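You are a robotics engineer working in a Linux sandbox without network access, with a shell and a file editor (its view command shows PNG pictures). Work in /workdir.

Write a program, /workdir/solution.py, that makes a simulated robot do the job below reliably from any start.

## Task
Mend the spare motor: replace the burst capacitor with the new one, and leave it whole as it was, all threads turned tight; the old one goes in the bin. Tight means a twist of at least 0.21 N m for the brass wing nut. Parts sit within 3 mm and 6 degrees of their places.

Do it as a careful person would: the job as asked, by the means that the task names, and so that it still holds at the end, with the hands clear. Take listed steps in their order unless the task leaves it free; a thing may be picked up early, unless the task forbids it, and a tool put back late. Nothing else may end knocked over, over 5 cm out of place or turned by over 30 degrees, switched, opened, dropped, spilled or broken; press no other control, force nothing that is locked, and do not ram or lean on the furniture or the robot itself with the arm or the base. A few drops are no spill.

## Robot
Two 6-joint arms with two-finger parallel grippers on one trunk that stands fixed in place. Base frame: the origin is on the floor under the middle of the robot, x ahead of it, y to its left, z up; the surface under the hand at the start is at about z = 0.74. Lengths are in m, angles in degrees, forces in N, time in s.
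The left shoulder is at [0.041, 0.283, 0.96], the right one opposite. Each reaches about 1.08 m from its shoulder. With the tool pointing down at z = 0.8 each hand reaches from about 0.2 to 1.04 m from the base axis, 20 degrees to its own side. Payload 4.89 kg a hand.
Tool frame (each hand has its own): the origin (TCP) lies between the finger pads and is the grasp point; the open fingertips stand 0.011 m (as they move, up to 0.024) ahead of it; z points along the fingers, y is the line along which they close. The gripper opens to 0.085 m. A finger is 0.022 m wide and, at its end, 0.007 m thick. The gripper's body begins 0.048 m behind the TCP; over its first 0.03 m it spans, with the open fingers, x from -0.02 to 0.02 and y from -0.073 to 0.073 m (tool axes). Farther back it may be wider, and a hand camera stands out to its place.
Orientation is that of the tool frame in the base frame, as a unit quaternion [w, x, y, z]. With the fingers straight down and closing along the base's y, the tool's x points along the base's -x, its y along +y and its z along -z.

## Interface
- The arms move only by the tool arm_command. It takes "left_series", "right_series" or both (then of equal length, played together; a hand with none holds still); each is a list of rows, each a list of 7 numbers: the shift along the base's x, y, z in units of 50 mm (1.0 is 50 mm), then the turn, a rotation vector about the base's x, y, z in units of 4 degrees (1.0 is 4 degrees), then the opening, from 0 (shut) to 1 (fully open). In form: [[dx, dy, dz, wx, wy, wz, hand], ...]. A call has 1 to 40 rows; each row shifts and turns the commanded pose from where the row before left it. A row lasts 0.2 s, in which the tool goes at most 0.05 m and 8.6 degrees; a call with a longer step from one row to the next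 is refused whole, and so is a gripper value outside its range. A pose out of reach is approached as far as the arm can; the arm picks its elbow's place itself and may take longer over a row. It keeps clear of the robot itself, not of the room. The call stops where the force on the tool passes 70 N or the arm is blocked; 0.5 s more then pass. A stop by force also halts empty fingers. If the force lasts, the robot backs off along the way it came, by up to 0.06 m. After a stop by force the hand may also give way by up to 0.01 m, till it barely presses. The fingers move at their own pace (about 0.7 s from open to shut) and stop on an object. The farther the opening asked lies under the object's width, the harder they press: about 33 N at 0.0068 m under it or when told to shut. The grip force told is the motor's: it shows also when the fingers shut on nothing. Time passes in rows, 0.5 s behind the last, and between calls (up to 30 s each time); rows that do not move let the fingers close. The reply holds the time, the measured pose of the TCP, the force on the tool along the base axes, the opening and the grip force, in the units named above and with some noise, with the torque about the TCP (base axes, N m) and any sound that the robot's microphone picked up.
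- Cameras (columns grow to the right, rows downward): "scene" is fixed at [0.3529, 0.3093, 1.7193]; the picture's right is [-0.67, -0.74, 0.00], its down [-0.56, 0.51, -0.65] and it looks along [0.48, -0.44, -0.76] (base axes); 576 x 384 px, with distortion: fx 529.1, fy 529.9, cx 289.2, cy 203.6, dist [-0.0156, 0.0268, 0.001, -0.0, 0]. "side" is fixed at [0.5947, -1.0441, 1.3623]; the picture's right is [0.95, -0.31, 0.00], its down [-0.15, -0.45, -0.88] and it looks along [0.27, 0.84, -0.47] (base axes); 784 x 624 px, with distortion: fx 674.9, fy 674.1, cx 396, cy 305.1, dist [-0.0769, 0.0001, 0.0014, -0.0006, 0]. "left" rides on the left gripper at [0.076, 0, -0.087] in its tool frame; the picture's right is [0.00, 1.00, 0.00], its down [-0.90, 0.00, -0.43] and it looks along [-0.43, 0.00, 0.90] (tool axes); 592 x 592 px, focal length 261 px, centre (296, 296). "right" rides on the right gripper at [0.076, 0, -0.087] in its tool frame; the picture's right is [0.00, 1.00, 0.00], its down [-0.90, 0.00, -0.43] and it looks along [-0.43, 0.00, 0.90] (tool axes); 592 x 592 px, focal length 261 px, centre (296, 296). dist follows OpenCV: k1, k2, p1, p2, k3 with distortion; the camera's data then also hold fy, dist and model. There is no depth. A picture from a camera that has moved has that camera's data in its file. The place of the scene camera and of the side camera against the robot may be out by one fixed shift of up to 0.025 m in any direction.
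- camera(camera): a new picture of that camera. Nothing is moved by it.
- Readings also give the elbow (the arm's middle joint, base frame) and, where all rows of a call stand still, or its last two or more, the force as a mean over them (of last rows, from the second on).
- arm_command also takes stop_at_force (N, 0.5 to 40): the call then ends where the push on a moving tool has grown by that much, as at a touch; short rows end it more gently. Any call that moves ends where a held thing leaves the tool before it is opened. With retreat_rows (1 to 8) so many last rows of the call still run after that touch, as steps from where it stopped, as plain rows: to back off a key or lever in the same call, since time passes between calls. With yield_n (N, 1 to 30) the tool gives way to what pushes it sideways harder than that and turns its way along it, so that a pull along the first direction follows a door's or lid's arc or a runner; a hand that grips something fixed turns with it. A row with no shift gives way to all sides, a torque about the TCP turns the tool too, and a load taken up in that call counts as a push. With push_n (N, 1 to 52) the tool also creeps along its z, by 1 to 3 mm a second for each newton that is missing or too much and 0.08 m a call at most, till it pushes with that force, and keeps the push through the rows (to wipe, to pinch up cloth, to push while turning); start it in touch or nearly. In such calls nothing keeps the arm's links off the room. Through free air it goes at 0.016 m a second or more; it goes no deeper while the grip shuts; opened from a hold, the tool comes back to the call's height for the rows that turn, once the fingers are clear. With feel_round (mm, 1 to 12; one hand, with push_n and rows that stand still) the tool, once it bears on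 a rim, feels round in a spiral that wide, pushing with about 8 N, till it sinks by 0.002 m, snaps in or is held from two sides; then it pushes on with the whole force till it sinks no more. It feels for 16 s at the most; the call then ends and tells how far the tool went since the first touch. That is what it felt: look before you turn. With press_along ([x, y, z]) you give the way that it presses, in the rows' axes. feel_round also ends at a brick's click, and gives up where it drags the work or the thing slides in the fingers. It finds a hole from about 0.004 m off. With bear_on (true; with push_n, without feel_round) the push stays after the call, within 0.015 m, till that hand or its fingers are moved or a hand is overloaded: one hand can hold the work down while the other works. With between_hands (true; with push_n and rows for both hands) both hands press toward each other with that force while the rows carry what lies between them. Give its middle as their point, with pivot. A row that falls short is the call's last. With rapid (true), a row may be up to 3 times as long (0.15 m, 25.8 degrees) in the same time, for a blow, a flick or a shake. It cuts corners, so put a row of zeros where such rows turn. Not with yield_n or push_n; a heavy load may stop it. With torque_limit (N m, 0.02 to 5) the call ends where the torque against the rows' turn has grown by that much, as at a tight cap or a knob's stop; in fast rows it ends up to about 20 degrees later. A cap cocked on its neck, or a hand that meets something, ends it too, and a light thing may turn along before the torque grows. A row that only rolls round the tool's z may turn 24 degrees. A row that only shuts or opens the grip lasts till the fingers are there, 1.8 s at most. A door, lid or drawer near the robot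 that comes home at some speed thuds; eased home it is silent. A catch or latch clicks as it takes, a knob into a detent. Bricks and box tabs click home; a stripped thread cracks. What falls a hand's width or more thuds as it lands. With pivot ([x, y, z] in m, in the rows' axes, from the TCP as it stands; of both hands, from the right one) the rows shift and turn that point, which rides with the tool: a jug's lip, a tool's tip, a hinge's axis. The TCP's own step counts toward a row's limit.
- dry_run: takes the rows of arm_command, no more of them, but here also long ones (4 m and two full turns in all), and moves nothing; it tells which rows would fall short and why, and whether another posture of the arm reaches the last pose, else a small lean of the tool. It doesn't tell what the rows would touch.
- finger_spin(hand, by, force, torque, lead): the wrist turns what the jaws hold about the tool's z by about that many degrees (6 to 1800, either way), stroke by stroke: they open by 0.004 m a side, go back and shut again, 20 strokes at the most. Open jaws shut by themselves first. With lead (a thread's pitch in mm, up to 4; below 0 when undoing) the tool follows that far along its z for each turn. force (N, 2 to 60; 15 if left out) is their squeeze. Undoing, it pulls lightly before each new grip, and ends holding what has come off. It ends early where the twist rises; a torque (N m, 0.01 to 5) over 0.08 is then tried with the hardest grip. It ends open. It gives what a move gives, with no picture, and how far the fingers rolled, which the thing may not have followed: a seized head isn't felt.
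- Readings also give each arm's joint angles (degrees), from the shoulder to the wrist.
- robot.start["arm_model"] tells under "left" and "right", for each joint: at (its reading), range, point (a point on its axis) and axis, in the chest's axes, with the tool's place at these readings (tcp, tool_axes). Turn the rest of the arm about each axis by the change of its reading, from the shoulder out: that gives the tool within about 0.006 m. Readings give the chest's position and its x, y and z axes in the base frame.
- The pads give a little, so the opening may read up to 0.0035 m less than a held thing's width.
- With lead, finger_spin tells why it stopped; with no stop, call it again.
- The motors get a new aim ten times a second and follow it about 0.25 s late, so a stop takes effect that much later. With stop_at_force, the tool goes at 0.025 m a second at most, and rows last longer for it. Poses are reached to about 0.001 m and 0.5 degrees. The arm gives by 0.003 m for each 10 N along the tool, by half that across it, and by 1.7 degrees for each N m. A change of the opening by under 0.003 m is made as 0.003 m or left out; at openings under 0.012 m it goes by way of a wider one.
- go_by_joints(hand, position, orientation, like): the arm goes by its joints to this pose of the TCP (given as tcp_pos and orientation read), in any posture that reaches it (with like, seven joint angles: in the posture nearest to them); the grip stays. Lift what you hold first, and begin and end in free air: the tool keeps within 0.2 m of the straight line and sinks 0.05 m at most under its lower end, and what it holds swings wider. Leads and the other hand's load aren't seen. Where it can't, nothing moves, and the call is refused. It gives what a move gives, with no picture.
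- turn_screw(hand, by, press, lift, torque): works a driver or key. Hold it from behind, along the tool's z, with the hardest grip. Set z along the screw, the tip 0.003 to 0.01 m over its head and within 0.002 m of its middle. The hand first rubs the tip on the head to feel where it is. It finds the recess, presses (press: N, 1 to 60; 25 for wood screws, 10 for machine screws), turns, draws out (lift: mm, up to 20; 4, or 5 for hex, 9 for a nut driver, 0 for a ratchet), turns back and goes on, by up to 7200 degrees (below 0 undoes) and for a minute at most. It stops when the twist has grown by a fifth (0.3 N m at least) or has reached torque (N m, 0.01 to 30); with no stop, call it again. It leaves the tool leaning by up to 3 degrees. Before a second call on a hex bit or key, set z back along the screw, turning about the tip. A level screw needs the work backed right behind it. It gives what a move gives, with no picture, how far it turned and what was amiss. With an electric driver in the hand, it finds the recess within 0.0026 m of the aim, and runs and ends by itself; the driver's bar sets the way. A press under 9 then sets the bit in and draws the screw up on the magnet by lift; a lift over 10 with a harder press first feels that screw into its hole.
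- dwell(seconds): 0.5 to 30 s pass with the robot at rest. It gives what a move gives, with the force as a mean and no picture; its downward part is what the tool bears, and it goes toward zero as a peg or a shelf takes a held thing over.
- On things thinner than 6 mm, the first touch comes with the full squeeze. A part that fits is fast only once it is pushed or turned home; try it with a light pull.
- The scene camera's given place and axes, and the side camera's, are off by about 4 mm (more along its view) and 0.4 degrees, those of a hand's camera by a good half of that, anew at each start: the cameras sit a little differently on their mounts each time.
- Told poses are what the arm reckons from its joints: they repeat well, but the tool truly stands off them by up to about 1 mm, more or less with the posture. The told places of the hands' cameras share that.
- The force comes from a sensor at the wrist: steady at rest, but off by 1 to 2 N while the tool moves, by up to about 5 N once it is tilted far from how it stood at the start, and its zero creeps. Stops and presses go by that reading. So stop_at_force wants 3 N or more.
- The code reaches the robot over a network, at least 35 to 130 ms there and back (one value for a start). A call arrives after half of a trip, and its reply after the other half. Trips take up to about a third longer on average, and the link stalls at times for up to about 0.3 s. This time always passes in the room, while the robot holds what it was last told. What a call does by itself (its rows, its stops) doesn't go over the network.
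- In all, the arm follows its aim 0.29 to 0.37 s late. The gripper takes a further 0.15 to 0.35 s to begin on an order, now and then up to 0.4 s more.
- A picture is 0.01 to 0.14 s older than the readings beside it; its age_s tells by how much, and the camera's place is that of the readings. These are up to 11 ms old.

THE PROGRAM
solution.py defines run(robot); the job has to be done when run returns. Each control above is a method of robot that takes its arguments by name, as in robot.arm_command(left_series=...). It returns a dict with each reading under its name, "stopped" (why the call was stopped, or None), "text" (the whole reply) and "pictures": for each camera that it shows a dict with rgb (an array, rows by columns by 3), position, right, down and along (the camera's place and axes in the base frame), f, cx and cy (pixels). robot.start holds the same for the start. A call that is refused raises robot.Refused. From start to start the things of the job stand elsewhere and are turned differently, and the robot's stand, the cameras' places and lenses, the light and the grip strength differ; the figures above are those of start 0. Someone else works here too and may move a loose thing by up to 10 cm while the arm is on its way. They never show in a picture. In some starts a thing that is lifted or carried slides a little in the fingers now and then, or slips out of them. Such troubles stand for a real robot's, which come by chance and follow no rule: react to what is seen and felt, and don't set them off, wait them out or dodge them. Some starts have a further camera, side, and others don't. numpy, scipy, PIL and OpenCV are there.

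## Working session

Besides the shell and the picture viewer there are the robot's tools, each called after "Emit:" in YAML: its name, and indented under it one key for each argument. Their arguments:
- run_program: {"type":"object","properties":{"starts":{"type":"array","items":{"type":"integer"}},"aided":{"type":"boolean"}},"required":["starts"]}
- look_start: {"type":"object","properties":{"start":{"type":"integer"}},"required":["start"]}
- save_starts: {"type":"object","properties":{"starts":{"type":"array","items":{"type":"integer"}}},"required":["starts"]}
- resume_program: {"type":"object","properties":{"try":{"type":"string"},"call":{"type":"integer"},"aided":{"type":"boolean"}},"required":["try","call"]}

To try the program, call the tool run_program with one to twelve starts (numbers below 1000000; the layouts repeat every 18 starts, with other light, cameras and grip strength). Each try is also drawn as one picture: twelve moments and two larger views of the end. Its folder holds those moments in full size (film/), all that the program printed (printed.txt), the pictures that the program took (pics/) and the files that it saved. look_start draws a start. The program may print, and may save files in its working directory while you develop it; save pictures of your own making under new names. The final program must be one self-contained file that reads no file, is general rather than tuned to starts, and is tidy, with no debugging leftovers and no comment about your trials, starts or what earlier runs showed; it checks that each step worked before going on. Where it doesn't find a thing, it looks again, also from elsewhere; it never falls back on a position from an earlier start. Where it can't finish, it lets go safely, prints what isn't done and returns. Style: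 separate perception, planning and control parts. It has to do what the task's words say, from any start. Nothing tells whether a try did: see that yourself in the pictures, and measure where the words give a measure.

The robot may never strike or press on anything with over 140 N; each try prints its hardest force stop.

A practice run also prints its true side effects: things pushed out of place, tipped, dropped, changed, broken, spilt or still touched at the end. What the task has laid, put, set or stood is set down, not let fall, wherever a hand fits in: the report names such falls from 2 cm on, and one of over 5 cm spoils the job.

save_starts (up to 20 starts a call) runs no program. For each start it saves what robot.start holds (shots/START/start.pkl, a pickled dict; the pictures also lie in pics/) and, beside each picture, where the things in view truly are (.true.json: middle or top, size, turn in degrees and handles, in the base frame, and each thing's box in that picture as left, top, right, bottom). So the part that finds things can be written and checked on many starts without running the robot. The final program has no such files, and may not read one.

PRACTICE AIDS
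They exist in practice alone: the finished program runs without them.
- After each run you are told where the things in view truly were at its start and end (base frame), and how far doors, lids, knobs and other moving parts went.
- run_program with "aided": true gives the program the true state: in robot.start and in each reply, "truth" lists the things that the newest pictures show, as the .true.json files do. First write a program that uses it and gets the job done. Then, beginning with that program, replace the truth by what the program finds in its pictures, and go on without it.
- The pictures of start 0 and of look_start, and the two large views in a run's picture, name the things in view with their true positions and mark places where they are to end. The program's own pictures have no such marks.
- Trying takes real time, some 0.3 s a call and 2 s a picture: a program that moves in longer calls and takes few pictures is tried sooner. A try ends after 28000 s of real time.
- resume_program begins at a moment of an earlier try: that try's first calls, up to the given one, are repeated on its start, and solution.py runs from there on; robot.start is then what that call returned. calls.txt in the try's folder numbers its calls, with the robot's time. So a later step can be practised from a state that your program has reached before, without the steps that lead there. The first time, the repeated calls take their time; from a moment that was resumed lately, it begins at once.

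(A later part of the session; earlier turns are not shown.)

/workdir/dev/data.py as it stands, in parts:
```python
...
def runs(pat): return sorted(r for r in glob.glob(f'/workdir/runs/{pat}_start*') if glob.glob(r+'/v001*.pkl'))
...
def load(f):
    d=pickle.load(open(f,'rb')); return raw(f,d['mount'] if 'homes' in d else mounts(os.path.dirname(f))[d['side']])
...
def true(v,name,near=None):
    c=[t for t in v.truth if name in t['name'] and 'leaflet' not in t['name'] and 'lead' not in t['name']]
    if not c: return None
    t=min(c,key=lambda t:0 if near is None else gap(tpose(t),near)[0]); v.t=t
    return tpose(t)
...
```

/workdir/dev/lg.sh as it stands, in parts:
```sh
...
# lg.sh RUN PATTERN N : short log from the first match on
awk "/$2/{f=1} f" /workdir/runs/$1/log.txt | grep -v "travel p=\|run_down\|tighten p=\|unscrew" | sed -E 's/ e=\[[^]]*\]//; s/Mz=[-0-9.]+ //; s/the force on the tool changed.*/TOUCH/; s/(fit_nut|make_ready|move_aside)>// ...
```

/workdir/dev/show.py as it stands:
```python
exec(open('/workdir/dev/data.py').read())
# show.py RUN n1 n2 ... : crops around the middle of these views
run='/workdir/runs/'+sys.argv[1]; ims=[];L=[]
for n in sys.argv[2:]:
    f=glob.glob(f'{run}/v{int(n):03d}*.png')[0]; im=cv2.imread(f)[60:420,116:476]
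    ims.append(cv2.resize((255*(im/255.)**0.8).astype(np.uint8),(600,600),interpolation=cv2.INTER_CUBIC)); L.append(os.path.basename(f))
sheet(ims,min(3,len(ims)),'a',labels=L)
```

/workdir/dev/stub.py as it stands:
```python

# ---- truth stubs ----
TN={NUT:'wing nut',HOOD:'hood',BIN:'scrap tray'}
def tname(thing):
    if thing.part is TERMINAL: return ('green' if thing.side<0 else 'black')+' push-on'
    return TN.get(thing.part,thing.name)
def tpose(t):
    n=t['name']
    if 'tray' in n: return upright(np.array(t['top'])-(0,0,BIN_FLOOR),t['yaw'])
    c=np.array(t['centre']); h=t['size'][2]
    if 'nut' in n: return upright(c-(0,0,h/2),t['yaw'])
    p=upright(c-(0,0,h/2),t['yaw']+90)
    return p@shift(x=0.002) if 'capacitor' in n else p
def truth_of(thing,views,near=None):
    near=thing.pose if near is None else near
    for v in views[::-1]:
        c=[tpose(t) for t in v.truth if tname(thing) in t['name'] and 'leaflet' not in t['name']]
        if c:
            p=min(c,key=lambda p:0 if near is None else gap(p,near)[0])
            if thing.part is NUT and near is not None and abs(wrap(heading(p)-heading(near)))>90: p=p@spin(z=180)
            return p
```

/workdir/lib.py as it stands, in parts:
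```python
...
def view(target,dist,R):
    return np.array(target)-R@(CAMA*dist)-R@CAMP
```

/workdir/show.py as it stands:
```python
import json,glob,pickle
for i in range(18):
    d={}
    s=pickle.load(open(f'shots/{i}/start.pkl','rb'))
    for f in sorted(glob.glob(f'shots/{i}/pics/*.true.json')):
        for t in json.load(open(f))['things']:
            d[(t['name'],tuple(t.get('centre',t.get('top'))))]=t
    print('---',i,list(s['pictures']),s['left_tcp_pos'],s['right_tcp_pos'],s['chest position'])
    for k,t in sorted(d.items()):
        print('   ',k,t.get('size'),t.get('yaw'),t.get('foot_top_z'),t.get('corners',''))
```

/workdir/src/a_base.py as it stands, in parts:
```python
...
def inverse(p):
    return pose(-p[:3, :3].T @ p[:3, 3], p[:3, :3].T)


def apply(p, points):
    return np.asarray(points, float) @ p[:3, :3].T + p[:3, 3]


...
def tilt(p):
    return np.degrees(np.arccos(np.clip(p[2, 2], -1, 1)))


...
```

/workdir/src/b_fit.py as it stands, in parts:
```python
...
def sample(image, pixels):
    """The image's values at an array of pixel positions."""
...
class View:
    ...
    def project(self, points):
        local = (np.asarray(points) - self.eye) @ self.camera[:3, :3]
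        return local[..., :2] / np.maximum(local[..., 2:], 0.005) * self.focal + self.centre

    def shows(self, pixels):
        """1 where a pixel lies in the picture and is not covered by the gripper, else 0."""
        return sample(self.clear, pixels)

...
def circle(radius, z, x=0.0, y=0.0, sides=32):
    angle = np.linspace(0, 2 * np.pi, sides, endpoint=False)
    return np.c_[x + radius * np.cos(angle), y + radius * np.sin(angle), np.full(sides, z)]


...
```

```bash
cd /workdir; sed -n 273,414p runs/050_start2/log.txt | grep -v "travel p=" | sed -E 's/ e=\[[^]]*\]//; s/Mz=[-0-9.]+ //; s/the force on the tool changed.*/TOUCH/; s/scrap_old>//; s/make_ready>//' | cut -c1-200 | head -110
```

```text
  DROP burst capacitor [707.6  85.5 847. ] y-0.1 t0 row 10/25 unit frame [-48.  86. 105.]
  TROUBLE the burst capacitor slipped out of the fingers
622 l recover>back_off p=[707.6  85.3 971.2] yaw=-89.9 lean=[-0.5  0.2] F=[-0.5, 0.1, -0.4] w=0.0   
STEP 7 put the burst capacitor in the bin call 234 state 27
  LOOK 039_l_scrap_old-examine bin [([0.809, 0.324, 0.744], -87.0, None)]
  LOOK 040_l_scrap_old-examine bin [([0.809, 0.324, 0.744], -87.0, None)]
  find bin (0.015, 0.015) [809.9 323.6 738.4] y-87.2 t0 [0.57] 0.2s ERR [ 0.9 -0.4 -1.6] -0.2
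  LOOK 041_l_scrap_old-examine burst capacitor [([0.668, 0.243, 0.762], -122.0, 90)]
  LOOK 042_l_scrap_old-examine burst capacitor [([0.668, 0.243, 0.762], -122.0, 90)]
  find burst capacitor (0.015, 0.015) None [0.08, 0.06, 0.09, 0.09, 0.13, 0.14, 0.14, 0.13, 0.19, 0.15] 3.4s 
  find burst capacitor (0.13, 0.13) None [0.16, 0.05, 0.19, 0.06, 0.08, 0.09, 0.14, 0.06, 0.19, 0.08, 0.06, 0.1, 0.11, 0.2] 17.5s 
  LOOK 043_r_scrap_old-overview burst capacitor [([0.668, 0.243, 0.762], -122.0, 90)]
  LOOK 044_r_scrap_old-overview burst capacitor [([0.668, 0.243, 0.762], -122.0, 90)]
  LOOK 045_l_scrap_old-overview burst capacitor [([0.668, 0.243, 0.762], -122.0, 90)]
  LOOK 046_l_scrap_old-overview burst capacitor [([0.668, 0.243, 0.762], -122.0, 90)]
  find burst capacitor (0.3, 0.55) [ 850.5 -234.4  766.4] y162.7 t92 [0.17, 0.29, 0.24, 0.2, 0.11, 0.19, 0.23, 0.19, 0.25, 0.19, 0.11, 0.23, 0.18, 0.14] 19.5s ERR [ 147.1 -441.9    3.3] -165.3
  LOOK 047_r_scrap_old-examine burst capacitor [([0.668, 0.243, 0.762], -122.0, 90)]
  LOOK 048_r_scrap_old-examine burst capacitor [([0.668, 0.243, 0.762], -122.0, 90)]
  find burst capacitor (0.015, 0.015) [ 789.9 -171.7  761.8] y-44.1 t86 [0.17, 0.51] 0.7s ERR [ 153.4 -448.5    3.5] -12.1
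  LOOK 049_r_scrap_old-tell_sides_apart burst capacitor [([0.668, 0.243, 0.762], -122.0, 90)]
  LOOK 050_r_scrap_old-examine burst capacitor [([0.668, 0.243, 0.762], -122.0, 90)]
  LOOK 051_r_scrap_old-examine burst capacitor [([0.668, 0.243, 0.762], -122.0, 90)]
  find burst capacitor (0.015, 0.015) [ 789.6 -171.8  761.5] y-53.6 t86 [0.17, 0.51] 0.7s ERR [ 153.2 -448.5    4. ] -21.6
  LOOK 052_r_scrap_old-tell_sides_apart burst capacitor [([0.668, 0.243, 0.762], -122.0, 90)]
  LOOK 053_r_scrap_old-examine new capacitor [([0.816, -0.198, 0.764], 43.0, 90)]
  LOOK 054_r_scrap_old-examine new capacitor [([0.816, -0.198, 0.764], 43.0, 90)]
  find new capacitor (0.015, 0.015) None [0.11, 0.16, 0.07] 0.7s 
  find new capacitor (0.13, 0.13) None [0.16, 0.22, 0.14, 0.27, 0.14, 0.08, 0.15, 0.14, 0.11, 0.26, 0.21, 0.07, 0.18, 0.16] 8.1s 
  LOOK 055_r_scrap_old-overview new capacitor [([0.816, -0.198, 0.764], 43.0, 90)]
  LOOK 056_r_scrap_old-overview new capacitor [([0.816, -0.198, 0.764], 43.0, 90)]
  LOOK 057_l_scrap_old-overview new capacitor [([0.816, -0.198, 0.764], 43.0, 90)]
  LOOK 058_l_scrap_old-overview new capacitor [([0.816, -0.198, 0.764], 43.0, 90)]
  find new capacitor (0.3, 0.55) [707.8 216.1 761.7] y169.4 t88 [0.13, 0.09, 0.26, 0.26, 0.21, 0.15, 0.1, 0.23, 0.15, 0.27, 0.13, 0.19, 0.13, 0.2] 21.7s ERR [-147.8  438.1    0.3] 36.4
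  LOOK 059_l_scrap_old-examine new capacitor [([0.816, -0.198, 0.764], 43.0, 90)]
  LOOK 060_l_scrap_old-examine new capacitor [([0.816, -0.198, 0.764], 43.0, 90)]
  find new capacitor (0.015, 0.015) [708.  215.7 762.8] y146.5 t90 [0.13, 0.41] 0.4s ERR [-147.6  437.9   -0.3] 13.5
  LOOK 061_l_scrap_old-tell_sides_apart new capacitor [([0.816, -0.198, 0.764], 43.0, 90)]
  LOOK 062_l_scrap_old-grip new capacitor [([0.816, -0.198, 0.764], 43.0, 90)]
  adjusted new capacitor [707.6 215.9 762.8] y146.7 t90 [0.28] 0.1s ERR [-148.   437.9   -0.3] 13.7
837 l move_aside>carry_off>grip p=[631.5 264.2 782.8] yaw=147.9 lean=[-26.8 -42.4] F=[-0.4, 1.9, 1.7] w=62.3   
840 l move_aside>carry_off>grip>creep p=[644.2 255.8 770.2] yaw=147.9 lean=[-27.  -42.4] F=[-0.7, 2.3, 1.1] w=62.3   
841 l move_aside>carry_off>grip>creep p=[646.1 254.7 769.4] yaw=148.3 lean=[-26.6 -42.5] F=[-0.5, 1.9, 1.5] w=62.3   
843 l move_aside>carry_off>grip>set_jaws p=[646.  254.7 769.6] yaw=148.5 lean=[-26.3 -42.3] F=[-0.5, 2.1, 1.3] w=44.4   
845 l move_aside>carry_off>lift p=[646.6 254.6 788.9] yaw=148.4 lean=[-26.2 -42.3] F=[-0.6, 2.0, -0.2] w=44.4 h=16.1  
  LOOK 063_l_scrap_old-bring new capacitor [([0.816, -0.198, 0.764], 43.0, 90)]
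  held new capacitor [-0.1 -0.3  0.3] 0.5 [0.31, 0.34] 0.2s ERR [-179.6  195.5   49.4] -134.2
854 l move_aside>carry_off>park>set_down>bring>creep p=[628.4  -0.6 829.7] yaw=-0.2 lean=[ -0.7 -40.2] F=[-0.1, 1.8, 0.6] w=44.4 h=-9.2  
855 l move_aside>carry_off>park>set_down>bring>creep p=[626.8  -0.8 830.2] yaw=-0.5 lean=[ -0.1 -40.1] F=[-0.3, 1.9, 0.4] w=44.4 h=-8.7  
857 l move_aside>carry_off>park>set_down>lower p=[627.1  -0.7 813.4] yaw=-0.4 lean=[ -0.1 -40.1] F=[0.1, 1.4, 2.3] w=44.4 h=-25.5  TOUCH
859 l move_aside>carry_off>park>set_down>let_go>set_jaws p=[627.   -0.7 813.5] yaw=-0.5 lean=[  0.2 -39.7] F=[-0.3, 1.7, 1.5] w=61.5   
862 l move_aside>carry_off>park>set_down>let_go>back_off p=[601.   -0.9 844.1] yaw=-0.6 lean=[  0.1 -39.7] F=[-0.3, 1.6, 1.6] w=61.5   
  LOOK 064_r_scrap_old-examine burst capacitor [([0.635, -0.002, 0.789], 9.0, 0)]
  LOOK 065_r_scrap_old-examine burst capacitor [([0.635, -0.002, 0.789], 9.0, 0)]
  find burst capacitor (0.015, 0.015) [ 789.9 -171.6  761.8] y-44.4 t86 [0.15, 0.51] 0.6s ERR [ 188.4 -206.5  -23.4] -143.4
  LOOK 066_r_scrap_old-tell_sides_apart burst capacitor [([0.635, -0.002, 0.789], 9.0, 0)]
  TROUBLE no hand can get at the burst capacitor
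901 r recover>back_off p=[ 774.2 -155.3  956.4] yaw=-46.3 lean=[0.2 0.1] F=[0.9, -1.3, 0.1] w=85.3   
STEP 7 put the burst capacitor in the bin call 306 state 47
  LOOK 067_l_scrap_old-examine bin [([0.809, 0.324, 0.744], -87.0, None)]
  LOOK 068_l_scrap_old-examine bin [([0.809, 0.324, 0.744], -87.0, None)]
  find bin (0.015, 0.015) [810.  323.4 738.5] y-87.2 t0 [0.55] 0.2s ERR [ 1.  -0.6 -1.5] -0.2
  LOOK 069_r_scrap_old-examine burst capacitor [([0.635, -0.002, 0.789], 9.0, 0)]
  LOOK 070_r_scrap_old-examine burst capacitor [([0.635, -0.002, 0.789], 9.0, 0)]
  find burst capacitor (0.015, 0.015) [ 789.7 -171.5  762. ] y-53.6 t87 [0.18, 0.52] 0.6s ERR [ 188.3 -206.3  -23.5] -152.6
  LOOK 071_r_scrap_old-tell_sides_apart burst capacitor [([0.635, -0.002, 0.789], 9.0, 0)]
  LOOK 072_r_scrap_old-examine burst capacitor [([0.635, -0.002, 0.789], 9.0, 0)]
  LOOK 073_r_scrap_old-examine burst capacitor [([0.635, -0.002, 0.789], 9.0, 0)]
  find burst capacitor (0.015, 0.015) [ 789.8 -171.8  761.5] y-54.3 t86 [0.16, 0.51] 0.6s ERR [ 188.4 -206.5  -23.5] -153.3
  LOOK 074_r_scrap_old-tell_sides_apart burst capacitor [([0.635, -0.002, 0.789], 9.0, 0)]
  LOOK 075_r_scrap_old-examine hood [([0.787, -0.267, 0.77], -47.0, 133)]
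  LOOK 076_r_scrap_old-examine hood [([0.787, -0.267, 0.77], -47.0, 133)]
  find hood (0.015, 0.015) [ 804.8 -252.   793.3] y42.7 t134 [0.46, 0.55] 1.6s ERR [ 0.2 -1.3  0.2] -0.3
  LOOK 077_r_scrap_old-grip hood [([0.787, -0.267, 0.77], -47.0, 133)]
  adjusted hood [ 804.7 -251.3  793.3] y43.0 t134 [0.52] 0.1s ERR [ 0.3 -0.6  0.2] 0.0
988 r move_aside>carry_off>grip p=[ 851.3 -307.3  821.1] yaw=43.1 lean=[-7.   7.4] F=[0.8, -0.6, 0.6] w=49.9   
991 r move_aside>carry_off>grip>creep p=[ 851.1 -307.8  800.4] yaw=43.1 lean=[-7.   7.4] F=[1.1, -1.0, 0.0] w=49.9   
993 r move_aside>carry_off>grip>set_jaws p=[ 851.1 -307.8  800.5] yaw=43.1 lean=[-7.   7.4] F=[1.5, -0.9, 0.2] w=2.9   
995 r move_aside>carry_off>lift p=[ 851.9 -307.9  820.6] yaw=43.1 lean=[-7.2  7.2] F=[1.0, -1.1, -2.0] w=2.9 h=-36.8  
  LOOK 078_r_scrap_old-bring hood [([0.645, -0.265, 0.797], -90.0, 90)]
  held hood [-1.1 -0.   1.5] 2.4 [0.47, 0.77] 0.2s ERR [ 0.5  0.  -1.1] 0.6
1002 r move_aside>carry_off>park>set_down>bring>creep p=[ 680.8 -337.6  799.5] yaw=0.4 lean=[-0.8 51.6] F=[3.4, -0.3, -3.0] w=3.2 h=-61.1  
1004 r move_aside>carry_off>park>set_down>lower p=[ 680.5 -338.   781.6] yaw=0.5 lean=[-0.6 51.8] F=[3.5, -0.5, -0.6] w=2.9 h=-78.7  TOUCH
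1006 r move_aside>carry_off>park>set_down>let_go>set_jaws p=[ 680.4 -338.   781.7] yaw=0.3 lean=[-0.5 51.4] F=[3.7, 0.4, -2.3] w=49.6   
1008 r move_aside>carry_off>park>set_down>let_go>back_off p=[ 711.9 -337.4  806.4] yaw=0.3 lean=[-0.5 51.4] F=[3.0, -0.3, -2.5] w=49.6   
  LOOK 079_r_scrap_old-examine burst capacitor [([0.635, -0.002, 0.789], 9.0, 0)]
  LOOK 080_r_scrap_old-examine burst capacitor [([0.635, -0.002, 0.789], 9.0, 0)]
  find burst capacitor (0.015, 0.015) [ 789.5 -171.3  764.1] y-56.1 t91 [0.18, 0.52] 0.5s ERR [ 187.5 -206.8  -24.7] -155.1
  LOOK 081_r_scrap_old-tell_sides_apart burst capacitor [([0.635, -0.002, 0.789], 9.0, 0)]
  TROUBLE no hand can get at the burst capacitor
1036 r recover>back_off p=[ 774.9 -155.3  955.1] yaw=-47.5 lean=[0.3 0. ] F=[1.5, -1.4, -0.4] w=85.3   
STEP 7 put the burst capacitor in the bin call 347 state 67
```

```bash
cd /workdir; python dev/show.py 050_start2 59 61 47 49 64 65; cat dev/data.py
```

```text
exec(open('/workdir/dev/common.py').read())
exec(open('/workdir/dev/stub.py').read())
def runs(pat): return sorted(r for r in glob.glob(f'/workdir/runs/{pat}_start*') if glob.glob(r+'/v001*.pkl'))
RUNS=runs('01[5-7]')
def raw(f,mount=CAMERA_MOUNT):
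    d=pickle.load(open(f,'rb')); im=cv2.imread(f[:-3]+'png')[:,:,::-1]
    v=View(dict(rgb=im,f=d['f'],cx=296,cy=296),d['tool'],mount,d['opening'])
    v.truth=d['truth']; v.d=d; v.name=f.split('/')[-2]+'/'+f.split('/')[-1][:-4]; return v
_M={}
def mounts(run):
    c=run+'/mounts.pkl'
    if run not in _M:
        if not os.path.exists(c):
            m={}
            for f in sorted(glob.glob(run+'/v00[12]*.pkl')):
                v=raw(f); m[v.d['side']]=find_mount(v)
            pickle.dump(m,open(c,'wb'))
        _M[run]=pickle.load(open(c,'rb'))
    return _M[run]
def load(f):
    d=pickle.load(open(f,'rb')); return raw(f,d['mount'] if 'homes' in d else mounts(os.path.dirname(f))[d['side']])
def files(run,pat,thing=None):
    fs=sorted(glob.glob(run+'/v'+pat+'.pkl'))
    return [f for f in fs if thing is None or thing in (pickle.load(open(f,'rb'))['thing'] or '')]
def true(v,name,near=None):
    c=[t for t in v.truth if name in t['name'] and 'leaflet' not in t['name'] and 'lead' not in t['name']]
    if not c: return None
    t=min(c,key=lambda t:0 if near is None else gap(tpose(t),near)[0]); v.t=t
    return tpose(t)
def job_of(v):
    j=Job.__new__(Job); j.nuts={}; j.terminals={}; j.set_up(v.d['unit'])
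    for t in j.bench.things:
        t.pose=v.d['known'][t.name]
        if 'homes' in v.d: t.home=v.d['homes'][t.name]
    j.by={t.name:t for t in j.bench.things}; j.thing=j.by.get(v.d['thing'])
    if j.thing: j.thing.astray=bool(v.d.get('astray'))
    return j
```

View /workdir/v/a.png

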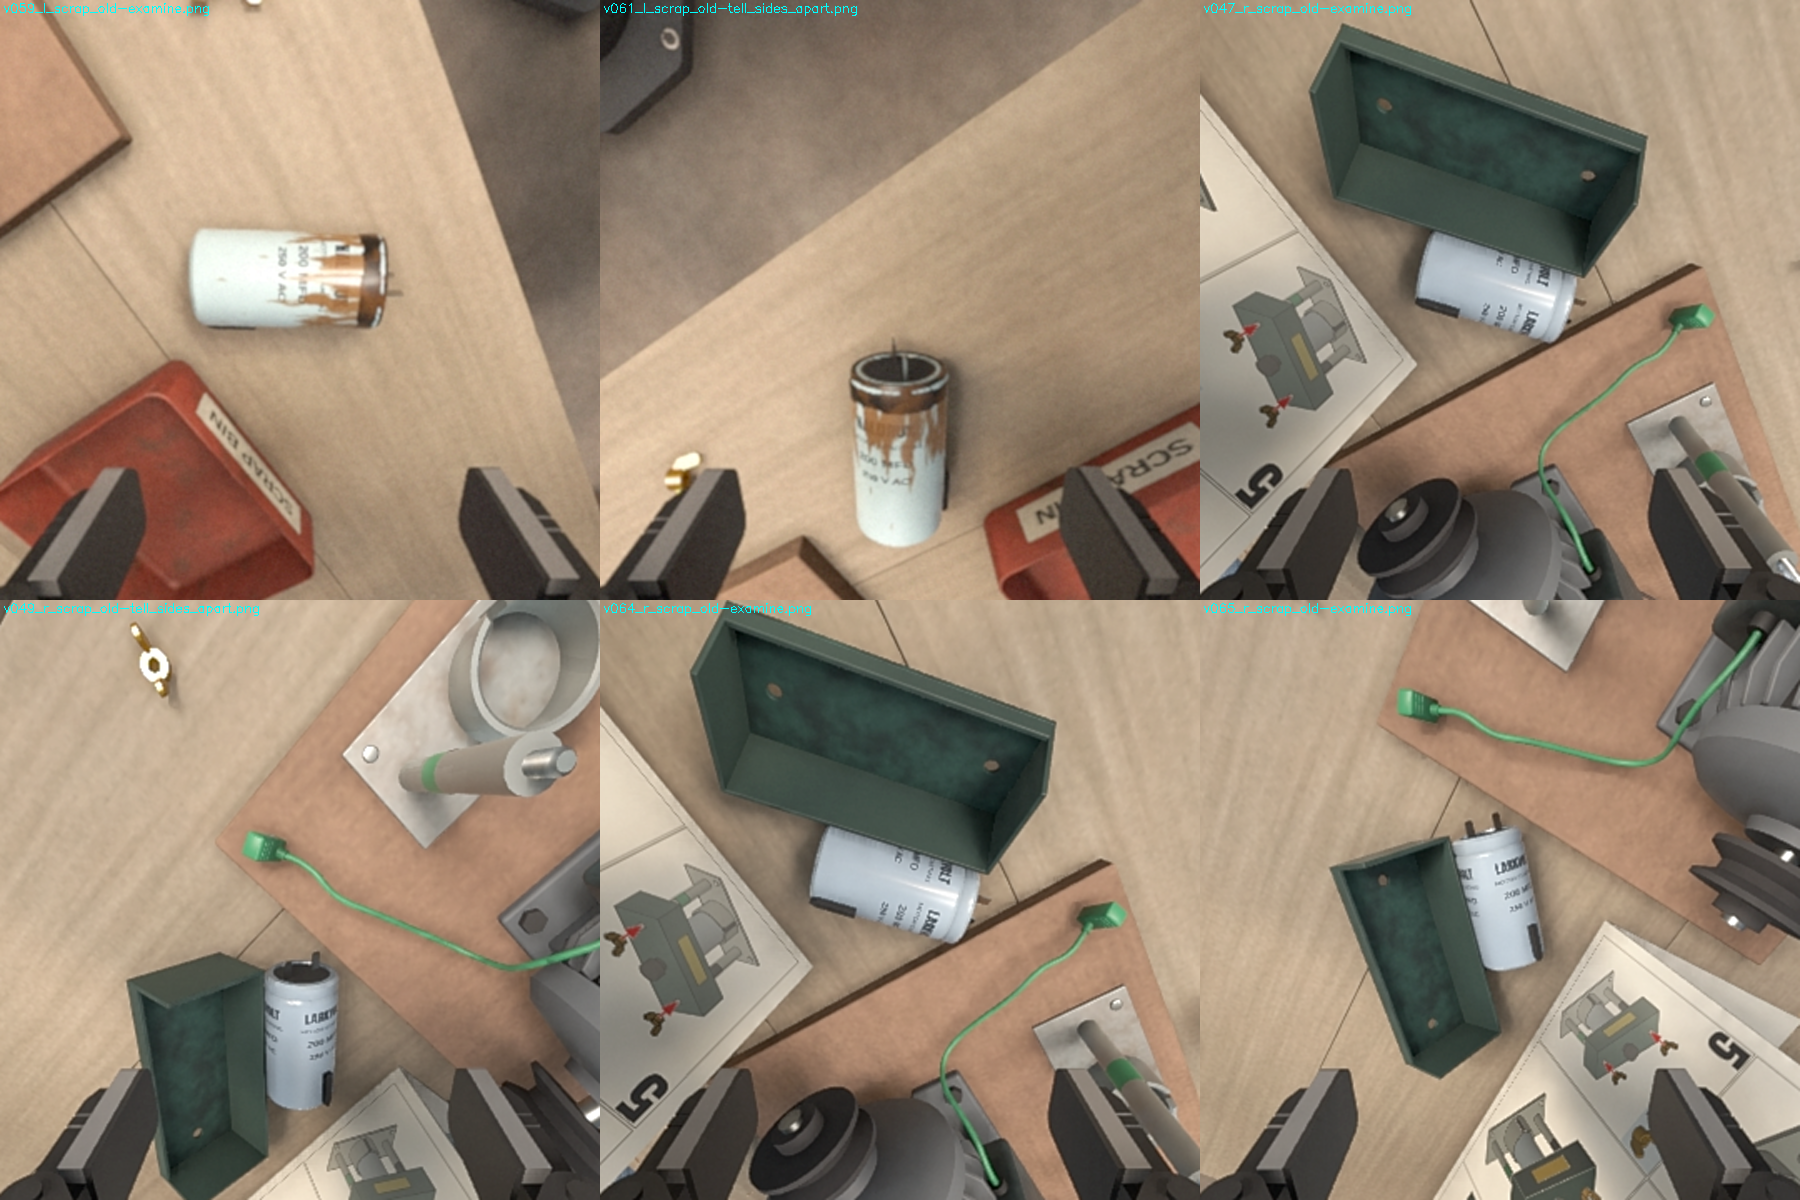

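```bash
cd /workdir; cat > dev/moved.py <<'E'
import glob,pickle,sys,numpy as np,os
for run in sorted(glob.glob('runs/0*_start*')):
    n=int(run[5:8])
    if n<15: continue
    fs=sorted(glob.glob(run+'/v*.pkl'))
    if not fs or 'find_motor' not in fs[0]: continue
    last={}; out=[]
    for f in fs:
        d=pickle.load(open(f,'rb'))
        for t in d['truth']:
            if not any(k in t['name'] for k in ('bin','new','leaflet','spare cap')): continue
            c=np.array(t.get('centre',t.get('top'))); k=t['name']
            if k in last and np.linalg.norm(c-last[k][0])>0.015 and not (d['thing'] and 'new' in d['thing'] and d['grip'] is not None) and not last[k][2]:
                out.append(f"{k[:14]} {np.round((c-last[k][0])*1000)} t={last[k][1]:.0f}-{d['time']:.0f} {os.path.basename(f)[7:-4]}")
            last[k]=(c,d['time'],d['grip'] is not None and 'new' in (d['thing'] or ''))
    if out: print(run[5:],out[:3])
E
python dev/moved.py; python - <<'E'
import pickle,glob,numpy as np
for s in range(18):
    for r in sorted(glob.glob('runs/04[57]_start*')):
        if int(r.split('start')[1])%18==s:
            try: d=pickle.load(open(r+'/state05.pk','rb'))
            except: continue
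            u=d['unit']; inv=np.linalg.inv(u)
            print(s,np.round(u[:2,3],2),round(np.degrees(np.arctan2(u[1,0],u[0,0]))),{k[:5]:tuple(int(x) for x in np.round((inv@v[0])[:2,3]*1000)) for k,v in d['things'].items() if 'term' not in k and 'burst' not in k})
E
```

```text
041_start6 ['new capacitor [ 6. 75.  0.] t=676-700 seat_new-examine']
047_start210 ['new capacitor [-22.  48.   0.] t=602-622 seat_new-examine']
047_start213 ['new capacitor [ 38. -62. -26.] t=603-626 seat_new-examine']
050_start0 ['new capacitor [131. 159.   9.] t=824-850 seat_new-examine']
050_start2 ['new capacitor [ 68. -23. -25.] t=449-476 remove_hood-examine']
050_start4 ['new capacitor [-224.  236.  -28.] t=760-787 seat_new-examine']
0 [ 0.85 -0.1 ] 0 {'right': (-134, -60), 'left ': (-121, 108), 'hood': (22, -287), 'new c': (-78, -215), 'bin': (26, 292)}
1 [ 0.85 -0.1 ] 0 {'right': (-121, -108), 'left ': (-122, 108), 'hood': (-1, -288), 'new c': (-119, -325), 'bin': (-18, 289)}
2 [ 0.75 -0.  ] 0 {'right': (-121, -108), 'left ': (-122, 108), 'hood': (-110, -264), 'new c': (-5, -174), 'bin': (55, 324)}
3 [ 0.75 -0.15] 0 {'right': (-98, -192), 'left ': (-122, 60), 'hood': (-2, -288), 'new c': (-109, -66), 'bin': (-65, 282)}
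4 [ 0.75 -0.05] 0 {'right': (-122, -108), 'left ': (-122, 108), 'hood': (-111, -264), 'new c': (46, -204), 'bin': (83, 329)}
5 [ 0.81 -0.  ] 0 {'right': (-122, -108), 'left ': (-122, 108), 'hood': (-109, -264), 'new c': (63, -262), 'bin': (133, 270)}
6 [ 0.75 -0.05] 0 {'right': (-48, -212), 'left ': (-122, 107), 'hood': (34, -324), 'new c': (-140, -110), 'bin': (-10, 334)}
7 [ 0.81 -0.1 ] 0 {'right': (-134, -60), 'left ': (-122, 108), 'hood': (34, -289), 'new c': (-80, -212), 'bin': (12, 280)}
8 [ 0.75 -0.1 ] 0 {'right': (-122, -108), 'left ': (-98, 192), 'hood': (-109, -263), 'new c': (-92, 60), 'bin': (87, 345)}
9 [ 0.75 -0.05] 0 {'right': (-122, -109), 'left ': (-122, 107), 'hood': (-110, 264), 'new c': (-27, -235), 'bin': (110, 277)}
10 [ 0.81 -0.  ] 0 {'right': (-111, -156), 'left ': (-122, 109), 'hood': (-2, -288), 'new c': (-77, -27), 'bin': (100, 337)}
11 [ 0.86 -0.  ] 0 {'right': (-122, -108), 'left ': (-110, 168), 'hood': (-97, 300), 'new c': (-125, 31), 'bin': (74, 321)}
12 [ 0.85 -0.15] 0 {'right': (-122, -108), 'left ': (-121, 109), 'hood': (-109, -264), 'new c': (31, -343), 'bin': (-54, 271)}
13 [ 0.76 -0.05] 0 {'right': (-123, -108), 'left ': (-122, 108), 'hood': (-110, 264), 'new c': (-64, -227), 'bin': (44, 346)}
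14 [ 0.8 -0.1] 0 {'right': (-122, -108), 'left ': (-122, 108), 'hood': (-109, 265), 'new c': (10, -317), 'bin': (109, 285)}
15 [ 0.85 -0.05] 0 {'right': (-122, -108), 'left ': (-124, 109), 'hood': (-110, -264), 'new c': (3, -233), 'bin': (20, 343)}
16 [ 0.81 -0.  ] 0 {'right': (-122, -37), 'left ': (-123, 108), 'hood': (-110, 264), 'new c': (-116, -169), 'bin': (128, 327)}
17 [0.86 0.05] 0 {'right': (-121, -108), 'left ': (-121, 108), 'hood': (-122, -251), 'new c': (3, -268), 'bin': (12, 315)}
```

```bash
cd /workdir; for r in 041_start6 047_start210 047_start213; do echo == $r; grep -n "STEP [78]\|TROUBLE\|DROP" runs/$r/log.txt | cut -c1-150; done; python - <<'E'
import glob,pickle,json,numpy as np,os
# start truth vs first look
for run in sorted(glob.glob('runs/0*_start*')):
    n=int(run[5:8]); s=int(run.split('start')[1])
    fs=sorted(glob.glob(run+'/v*.pkl'))
    if n<15 or not fs or 'find_motor' not in fs[0]: continue
    tf=glob.glob(f'shots/{s%18}/**/*scene.true.json',recursive=True)
    if not tf: continue
    T=json.load(open(tf[0])); T=T if isinstance(T,list) else T.get('things',T)
    t0={t['name']:np.array(t.get('centre',t.get('top'))) for t in T}
    seen={}
    for f in fs[:16]:
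        for t in pickle.load(open(f,'rb'))['truth']:
            seen.setdefault(t['name'],np.array(t.get('centre',t.get('top'))))
    o={k[:16]:np.round((v-t0[k])*1000) for k,v in seen.items() if k in t0 and np.linalg.norm(v-t0[k])>0.012 and ('bin' in k or 'new' in k)}
    if o: print(run,o)
E
```

```text
== 041_start6
239:STEP 7 put the burst capacitor in the bin call 212 state 7
253:  DROP burst capacitor [754.8 -49.9 810.8] y0.0 t0 row 1/25 unit frame [-0.  0. 71.]
255:  TROUBLE the burst capacitor slipped out of the fingers
257:STEP 7 put the burst capacitor in the bin call 226 state 27
298:STEP 8 seat the new capacitor call 260 state 8
322:  DROP new capacitor [622.4 -84.6 821.6] y-39.8 t0 row 14/27 unit frame [-132.  -34.   81.]
324:  TROUBLE the new capacitor slipped out of the fingers
326:STEP 8 seat the new capacitor call 281 state 28
== 047_start210
232:STEP 7 put the burst capacitor in the bin call 205 state 7
266:STEP 8 seat the new capacitor call 233 state 8
291:  TROUBLE the new capacitor slipped out of the fingers
293:STEP 8 seat the new capacitor call 254 state 28
== 047_start213
177:  TROUBLE the left wing nut slipped out of the fingers
240:STEP 7 put the burst capacitor in the bin call 211 state 7
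270:STEP 8 seat the new capacitor call 235 state 8
296:  TROUBLE the new capacitor slipped out of the fingers
298:STEP 8 seat the new capacitor call 257 state 28
```

```bash
cd /workdir; cat src/b_fit.py; cat dev/stub.py dev/common.py
```

```text
# ======================================================================================
# Perception: pictures, shapes, and fitting the one to the other
# ======================================================================================

CAMERA_MOUNT = pose((0.0756, 0, -0.087)) @ spin(y=-25.5) @ spin(z=90)


def finger_tip(opening):
    """How far the fingertips stand ahead of the TCP; they draw back as the jaws open."""
    return np.interp(opening, [0, 0.02, 0.04, 0.06, 0.085], [0.024, 0.0237, 0.022, 0.0185, 0.011])


def corners(low, high):
    return np.array(list(itertools.product(*zip(low, high))), float)


def sample(image, pixels):
    """The image's values at an array of pixel positions."""
    flat = np.clip(pixels, -9, 9999).astype(np.float32).reshape(-1, 2)
    width = int(np.sqrt(len(flat))) + 1
    rows = np.zeros((width * width, 2), np.float32)
    rows[:len(flat)] = flat
    values = cv2.remap(image, rows.reshape(width, width, 2), None, cv2.INTER_LINEAR, borderMode=cv2.BORDER_REPLICATE)
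    return values.reshape((-1,) + image.shape[2:])[:len(flat)].reshape(pixels.shape[:-1] + image.shape[2:])


class View:
    """A hand camera's picture, with the poses that the hand and the camera had."""

    def __init__(self, picture, tool, mount, opening):
        self.rgb = np.ascontiguousarray(np.asarray(picture["rgb"])[:, :, :3])
        self.focal = picture["f"]
        self.centre = np.array([picture["cx"], picture["cy"]]) - 0.5
        self.size = np.array(self.rgb.shape[1::-1])
        self.tool, self.camera, self.opening = tool, tool @ mount, opening
        self.eye = place(self.camera)
        self.clear = self._clear_of_gripper()
        red, self.level, blue = cv2.split(np.log(cv2.GaussianBlur(self.rgb.astype(np.float32), (0, 0), 0.6) + 8))
        self.red, self.blue = red - self.level, blue - self.level
        self._maps = {}

    def project(self, points):
        local = (np.asarray(points) - self.eye) @ self.camera[:3, :3]
        return local[..., :2] / np.maximum(local[..., 2:], 0.005) * self.focal + self.centre

    def shows(self, pixels):
        """1 where a pixel lies in the picture and is not covered by the gripper, else 0."""
        return sample(self.clear, pixels)

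    def likeness(self, pixels, colour):
        """From 0 to 1, how well the picture has that colour there."""
        if colour not in self._maps:
            self._maps[colour] = np.clip(0.5 + colour(self.red, self.blue, self.level) / 0.12, 0, 1)
        return sample(self._maps[colour], pixels)

    def contrast(self, pixels, normals, blur):
        """The squared colour gradient across the given direction, less that along it."""
        if blur not in self._maps:
            smooth = cv2.GaussianBlur(np.log(self.rgb.astype(np.float32) + 25), (0, 0), blur)
            du, dv = (cv2.Scharr(smooth, cv2.CV_32F, *d) / 32 for d in ((1, 0), (0, 1)))
            self._maps[blur] = np.dstack([(du * du - dv * dv).mean(2), 2 * (du * dv).mean(2)])
        tensor = sample(self._maps[blur], pixels)
        nu, nv = normals[..., 0], normals[..., 1]
        return np.maximum(tensor[..., 0] * (nu * nu - nv * nv) + tensor[..., 1] * 2 * nu * nv, 0)

    def _clear_of_gripper(self):
        half, tip = self.opening / 2, finger_tip(self.opening)
        blocks = [corners((-0.02, -0.038, -0.085), (0.036, 0.038, -0.058))]
        for side in (-1, 1):
            pad = corners((-0.0115, side * (half - 0.0003), tip - 0.038), (0.0115, side * (half + 0.008), tip))
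            back = corners((-0.008, side * (half + 0.007), tip - 0.038), (0.008, side * (half + 0.015), tip - 0.004))
            joint = corners((-0.006, side * half, tip - 0.05), (0.02, side * (half + 0.03), tip - 0.036))
            root = corners((-0.006, side * 0.02, -0.085), (0.02, side * 0.075, -0.062))
            blocks += [pad, back, np.vstack([joint, root])]
        mask = np.zeros(self.size[::-1], np.uint8)
        mask[2:-2, 2:-2] = 1
        for block in blocks:
            pixels = np.clip(self.project(apply(self.tool, block)), -2000, 2000)
            cv2.fillConvexPoly(mask, cv2.convexHull(np.rint(pixels).astype(np.int32)), 0)
        return mask.astype(np.float32)


def line(a, b, step):
    """Edge points between two ends: rows of a point and a direction."""
    a, b = np.array(a, float), np.array(b, float)
    length = np.linalg.norm(b - a)
    count = max(round(length / step), 1)
    along = (np.arange(count)[:, None] + 0.5) / count
    return np.hstack([a + along * (b - a), np.tile((b - a) / length, (count, 1))])


def circle(radius, z, x=0.0, y=0.0, sides=32):
    angle = np.linspace(0, 2 * np.pi, sides, endpoint=False)
    return np.c_[x + radius * np.cos(angle), y + radius * np.sin(angle), np.full(sides, z)]


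def lathe(*profile, **options):
    """The corners of a round body, from (radius, height) pairs."""
    return np.vstack([circle(radius, z, **options) for radius, z in profile])


def bevelled(low, high, bevel):
    """The corners of a box whose edges are cut off."""
    return np.vstack([corners(low + inset, high - inset) for inset in bevel * (1 - np.eye(3))])


def loop(points):
    return list(zip(points, np.roll(points, -1, 0)))


class Solid:
    """A convex body, given by its corners."""

    def __init__(self, points, step):
        hull = ConvexHull(points)
        self.planes = np.unique(hull.equations.round(7), axis=0)
        rows = []
        for face, neighbours in enumerate(hull.neighbors):
            for k, other in enumerate(neighbours):
                normals = hull.equations[[face, other], :3]
                if face < other and normals[0] @ normals[1] < 0.9999:
                    edge = line(*hull.points[np.delete(hull.simplices[face], k)], step)
                    rows.append(np.hstack([edge, np.tile(normals.ravel(), (len(edge), 1))]))
        self.edges, self.first, self.second = np.split(np.vstack(rows), [6, 9], axis=1)
        self.sharp = (self.first * self.second).sum(1) < 0.5

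    def edges_from(self, eye):
        """Its outline and the sharp edges that face the eye."""
        first, second = (((eye - self.edges[:, :3]) * normal).sum(1) > 0 for normal in (self.first, self.second))
        return self.edges[(first != second) | (first & self.sharp)]

    def hides(self, points, eye):
        outside = points @ self.planes[:, :3].T + self.planes[:, 3] + 0.1 * MM
        nearing = -(eye - points) @ self.planes[:, :3].T
        cuts = outside / np.where(np.abs(nearing) < 1e-12, 1e-12, nearing)
        return np.where(nearing >= 0, cuts, 0).max(1).clip(0) < np.where(nearing < 0, cuts, 1).min(1)


class Shape:
    """How a part looks: convex solids, lines drawn on them, and points that show its colour.

    All sizes are given in mm; step is the spacing of the points along the edges.
    """

    def __init__(self, solids, marks=(), core=(), step=1.5):
        self.solids = [Solid(np.array(points) * MM, step * MM) for points in solids]
        self.corners = np.vstack([np.zeros((0, 3)), *solids]) * MM
        self.marks = np.vstack([np.zeros((0, 6))] + [line(*np.array(ends) * MM, step * MM) for ends in marks])
        self.core = np.array(core, float).reshape(-1, 3) * MM

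    def edges_from(self, eye):
        edges = np.vstack([self.marks] + [solid.edges_from(eye) for solid in self.solids])
        for solid in self.solids:
            edges = edges[~solid.hides(edges[:, :3], eye)]
        return edges


def edge_pixels(view, edges, where):
    """Pixels and unit normals of edge points, for one pose or a stack of poses."""
    axes = np.swapaxes(where[..., :3, :3], -1, -2)
    points = edges[:, :3] @ axes + where[..., None, :3, 3]
    pixels = view.project(points)
    along = view.project(points + 0.1 * MM * edges[:, 3:] @ axes) - pixels
    along /= np.linalg.norm(along, axis=-1, keepdims=True) + 1e-9
    return pixels, np.stack([-along[..., 1], along[..., 0]], -1)


def edge_strength(contrast, blur):
    """From 0 on a plain surface to 1 on a clear edge."""
    return contrast / (contrast + (0.045 / (blur + 0.4)) ** 2)


def nearest_edges(view, pixels, normals, spread, blur=0.7):
    """For each of a shape's edge points: how far across it the picture's edge lies, and how surely."""
    offsets = np.arange(-np.ceil(2 * spread) - 1, np.ceil(2 * spread) + 1.1, 0.5)
    contrast = view.contrast(pixels[:, None] + offsets[:, None] * normals[:, None], normals[:, None], blur)
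    before, here, after = np.sqrt(contrast[:, :-2]), np.sqrt(contrast[:, 1:-1]), np.sqrt(contrast[:, 2:])
    peak = (here >= before) & (here > after)
    across = offsets[1:-1] + peak * 0.25 * (after - before) / np.maximum(2 * here - before - after, 1e-9)
    weight = peak * edge_strength(contrast[:, 1:-1], blur) * np.exp(-0.5 * (across / spread) ** 2)
    total = weight.sum(1)
    return (weight * across).sum(1) / (total + 1e-9), np.minimum(total, 1)


def fit_edges(shape, views, guess, slack, frame=None, reach=2.0, masked=True):
    """Pull a pose onto the pictures' edges. Returns it, and the share of the edges that were found.

    slack is how far it is expected to be off along and about the axes of the frame (its own, if
    none is given), and reach how many pixels that makes.
    """
    frame = guess if frame is None else frame
    slack = np.array(slack, float)
    free = np.flatnonzero(slack)

    def moved(change):
        return frame @ shift(*change[:3]) @ spin(*change[3:]) @ inverse(frame) @ guess

    change, found = np.zeros(6), 0.0
    for spread in [*np.geomspace(reach, 0.8, 7), 0.8, 0.8]:
        where = moved(change)
        probes = np.array([moved(change + 0.01 * slack * (np.arange(6) == k)) for k in free])
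        normal, right = np.eye(len(free)), -change[free] / slack[free]
        hits = []
        for view in views:
            edges = shape.edges_from(apply(inverse(where), view.eye))
            if masked:
                edges = edges[view.shows(edge_pixels(view, edges, where)[0]) > 0.9]
            if len(edges) < 5:
                continue
            pixels, normals = edge_pixels(view, edges, where)
            miss, trust = nearest_edges(view, pixels, normals, spread)
            slopes = 100 * ((edge_pixels(view, edges, probes)[0] - pixels) * normals).sum(-1)
            normal += (slopes * trust) @ slopes.T
            right += (slopes * trust) @ miss
            hits.append(trust)
        if not hits:
            return guess, 0.0
        change[free] += np.linalg.solve(normal, right) * slack[free]
        found = float(np.concatenate(hits).mean())
    return moved(change), found


def grid(spans, step):
    """Offsets in three directions, up to these spans."""
    axes = [np.arange(-round(span / step), round(span / step) + 1) * step for span in spans]
    return np.stack(np.meshgrid(*axes, indexing="ij"), -1).reshape(-1, 3)


def edge_match(shape, views, where, offsets, blur, masked=True):
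    """How well the shape lies on the pictures' edges, shifted by each of the offsets."""
    middle = shift(*offsets.mean(0)) @ where
    total, count, whole = np.zeros(len(offsets)), np.zeros(len(offsets)), 0
    for view in views:
        edges = shape.edges_from(apply(inverse(middle), view.eye))
        edges = edges[::len(edges) // 120 + 1]
        normals = edge_pixels(view, edges, middle)[1]
        pixels = view.project(apply(where, edges[:, :3]) + offsets[:, None])
        shown = view.shows(pixels) if masked else np.ones(pixels.shape[:2])
        total += (edge_strength(view.contrast(pixels, normals, blur), blur / 3) * shown).sum(1)
        count += shown.sum(1)
        whole = max(whole, len(edges))
    return total / (count + 0.1 * whole + 1)


def colour_match(shape, colour, views, where, offsets):
    """How much of the shape has the colour in the pictures, shifted by each of the offsets."""
    points = apply(where, shape.core) + offsets[:, None]
    total, count = np.zeros(len(offsets)), np.zeros(len(offsets))
    for view in views:
        pixels = view.project(points)
        shown = view.shows(pixels)
        total += (view.likeness(pixels, colour) * shown).sum(1)
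        count += shown.sum(1)
    return total / np.maximum(count, 0.4 * len(shape.core))

# ---- truth stubs ----
TN={NUT:'wing nut',HOOD:'hood',BIN:'scrap tray'}
def tname(thing):
    if thing.part is TERMINAL: return ('green' if thing.side<0 else 'black')+' push-on'
    return TN.get(thing.part,thing.name)
def tpose(t):
    n=t['name']
    if 'tray' in n: return upright(np.array(t['top'])-(0,0,BIN_FLOOR),t['yaw'])
    c=np.array(t['centre']); h=t['size'][2]
    if 'nut' in n: return upright(c-(0,0,h/2),t['yaw'])
    p=upright(c-(0,0,h/2),t['yaw']+90)
    return p@shift(x=0.002) if 'capacitor' in n else p
def truth_of(thing,views,near=None):
    near=thing.pose if near is None else near
    for v in views[::-1]:
        c=[tpose(t) for t in v.truth if tname(thing) in t['name'] and 'leaflet' not in t['name']]
        if c:
            p=min(c,key=lambda p:0 if near is None else gap(p,near)[0])
            if thing.part is NUT and near is not None and abs(wrap(heading(p)-heading(near)))>90: p=p@spin(z=180)
            return p
import sys,pickle,glob,os,json,time
for _f in sorted(glob.glob('/workdir/src/[a-y]_*.py')): exec(compile(open(_f).read(),_f,'exec'))
np.set_printoptions(suppress=True,precision=2,linewidth=200)
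def cam_pose(p): return pose(p['position'],np.array([p['right'],p['down'],p['along']]).T)
def draw(view,model,where,S=4,pad=15,masked=True,gamma=0.75,col=(0,255,255),extra=()):
    e=model.edges_from(apply(inverse(where),view.eye)); px,n=edge_pixels(view,e,where)
    ok=view.shows(px)>0.9 if masked else np.ones(len(px),bool)
    inb=((px>0)&(px<view.size)).all(1)
    if not inb.any(): return np.zeros((50,50,3),np.uint8)
    lo=np.maximum(px[inb].min(0)-pad,0).astype(int); hi=np.minimum(px[inb].max(0)+pad,view.size).astype(int)
    im=(255*(view.rgb[lo[1]:hi[1],lo[0]:hi[0],::-1]/255.)**gamma).astype(np.uint8)
    im=cv2.resize(im,None,fx=S,fy=S,interpolation=cv2.INTER_CUBIC)
    for p,o in zip(px,ok):
        q=(p-lo+0.5)*S
        cv2.circle(im,(int(q[0]),int(q[1])),1 if S>2.5 else 0,col if o else (255,0,255),-1)
    return im
def sheet(ims,cols,out,cell=None,labels=None):
    if cell:
        ims=[cv2.resize(i,None,fx=min(cell[0]/i.shape[1],cell[1]/i.shape[0]),fy=min(cell[0]/i.shape[1],cell[1]/i.shape[0]),interpolation=cv2.INTER_AREA) for i in ims]
    h=max(i.shape[0] for i in ims); w=max(i.shape[1] for i in ims); rows=(len(ims)+cols-1)//cols
    M=np.zeros((rows*h,cols*w,3),np.uint8)
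    for k,i in enumerate(ims):
        M[k//cols*h:k//cols*h+i.shape[0],k%cols*w:k%cols*w+i.shape[1]]=i
        if labels: cv2.putText(M,str(labels[k]),(k%cols*w+3,k//cols*h+12),0,0.42,(255,255,0),1)
    cv2.imwrite('/workdir/v/'+out+'.png',M)
def vec(p): return np.r_[p[:3,3]*1000,Rotation.from_matrix(p[:3,:3]).as_rotvec(degrees=True)]
```

```bash
cd /workdir; cat > dev/t40.py <<'E'
exec(open('/workdir/dev/data.py').read())
def collar(view,where):
    out=[]
    eye=apply(inverse(where),view.eye)
    for z0 in (0.072,0.016):
        pts=np.vstack([circle(0.0225,z0+dz,sides=24) for dz in (-0.004,0,0.004)])
        d=eye-pts; facing=(d[:,:2]*pts[:,:2]).sum(1)/0.0225/np.linalg.norm(d,axis=1)
        px=view.project(apply(where,pts)); w=view.shows(px)*(facing>0.25)
        if w.sum()<3: out.append((np.nan,)*3); continue
        r,b,l=(sample(i,px) for i in (view.red,view.blue,view.level))
        out.append((np.median((r-b)[w>0.5]),np.median(b[w>0.5]),w.sum()))
    return out
rows={'burst':[],'new':[]}
for run in runs('0[34][0-9]')+runs('050'):
    for f in glob.glob(run+'/v*.pkl'):
        if not any(k in f for k in ('tell_sides','find_key','scrap_old-examine','seat_new-examine','survey-examine')): continue
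        d=pickle.load(open(f,'rb'))
        if not d['thing'] or 'capacitor' not in d['thing'] or d['guess'] is None: continue
        c=[t for t in d['truth'] if 'capacitor' in t['name'] and 'leaflet' not in t['name']]
        m=apply(d['guess'],(0,0,0.048)); c=[t for t in c if np.linalg.norm(np.array(t['centre'])-m)<0.012]
        if not c: continue
        v=load(f); o=collar(v,d['guess']); rows['burst' if 'burst' in c[0]['name'] else 'new'].append((o[0][0],o[1][0],o[0][1],o[1][1],o[0][2],tilt(d['guess']),f))
for k,r in rows.items():
    a=np.array([x[:6] for x in r]); print(k,len(a),'nan',np.isnan(a[:,0]).sum())
    for name,col in (('max r-b',np.fmax(a[:,0],a[:,1])),('min r-b',np.fmin(a[:,0],a[:,1])),('min b',np.fmin(a[:,2],a[:,3]))): print('  ',name,np.nanpercentile(col,[0,2,10,50,90,98,100]))
pickle.dump(rows,open('/tmp/rows.pk','wb'))
E
time python dev/t40.py
```

```text
burst 97 nan 56
   max r-b [0.35 0.39 0.45 0.66 0.77 0.82 0.83]
   min r-b [-0.08 -0.07 -0.04  0.    0.01  0.02  0.02]
   min b [-0.43 -0.4  -0.38 -0.33 -0.24 -0.21 -0.19]
new 317 nan 182
   max r-b [-0.23 -0.19 -0.12 -0.03  0.12  0.18  0.21]
   min r-b [-0.26 -0.22 -0.15 -0.06  0.08  0.12  0.14]
   min b [-0.11 -0.09 -0.05  0.01  0.05  0.08  0.12]
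real	0m8.316s
user	0m7.194s
sys	0m0.800s
```

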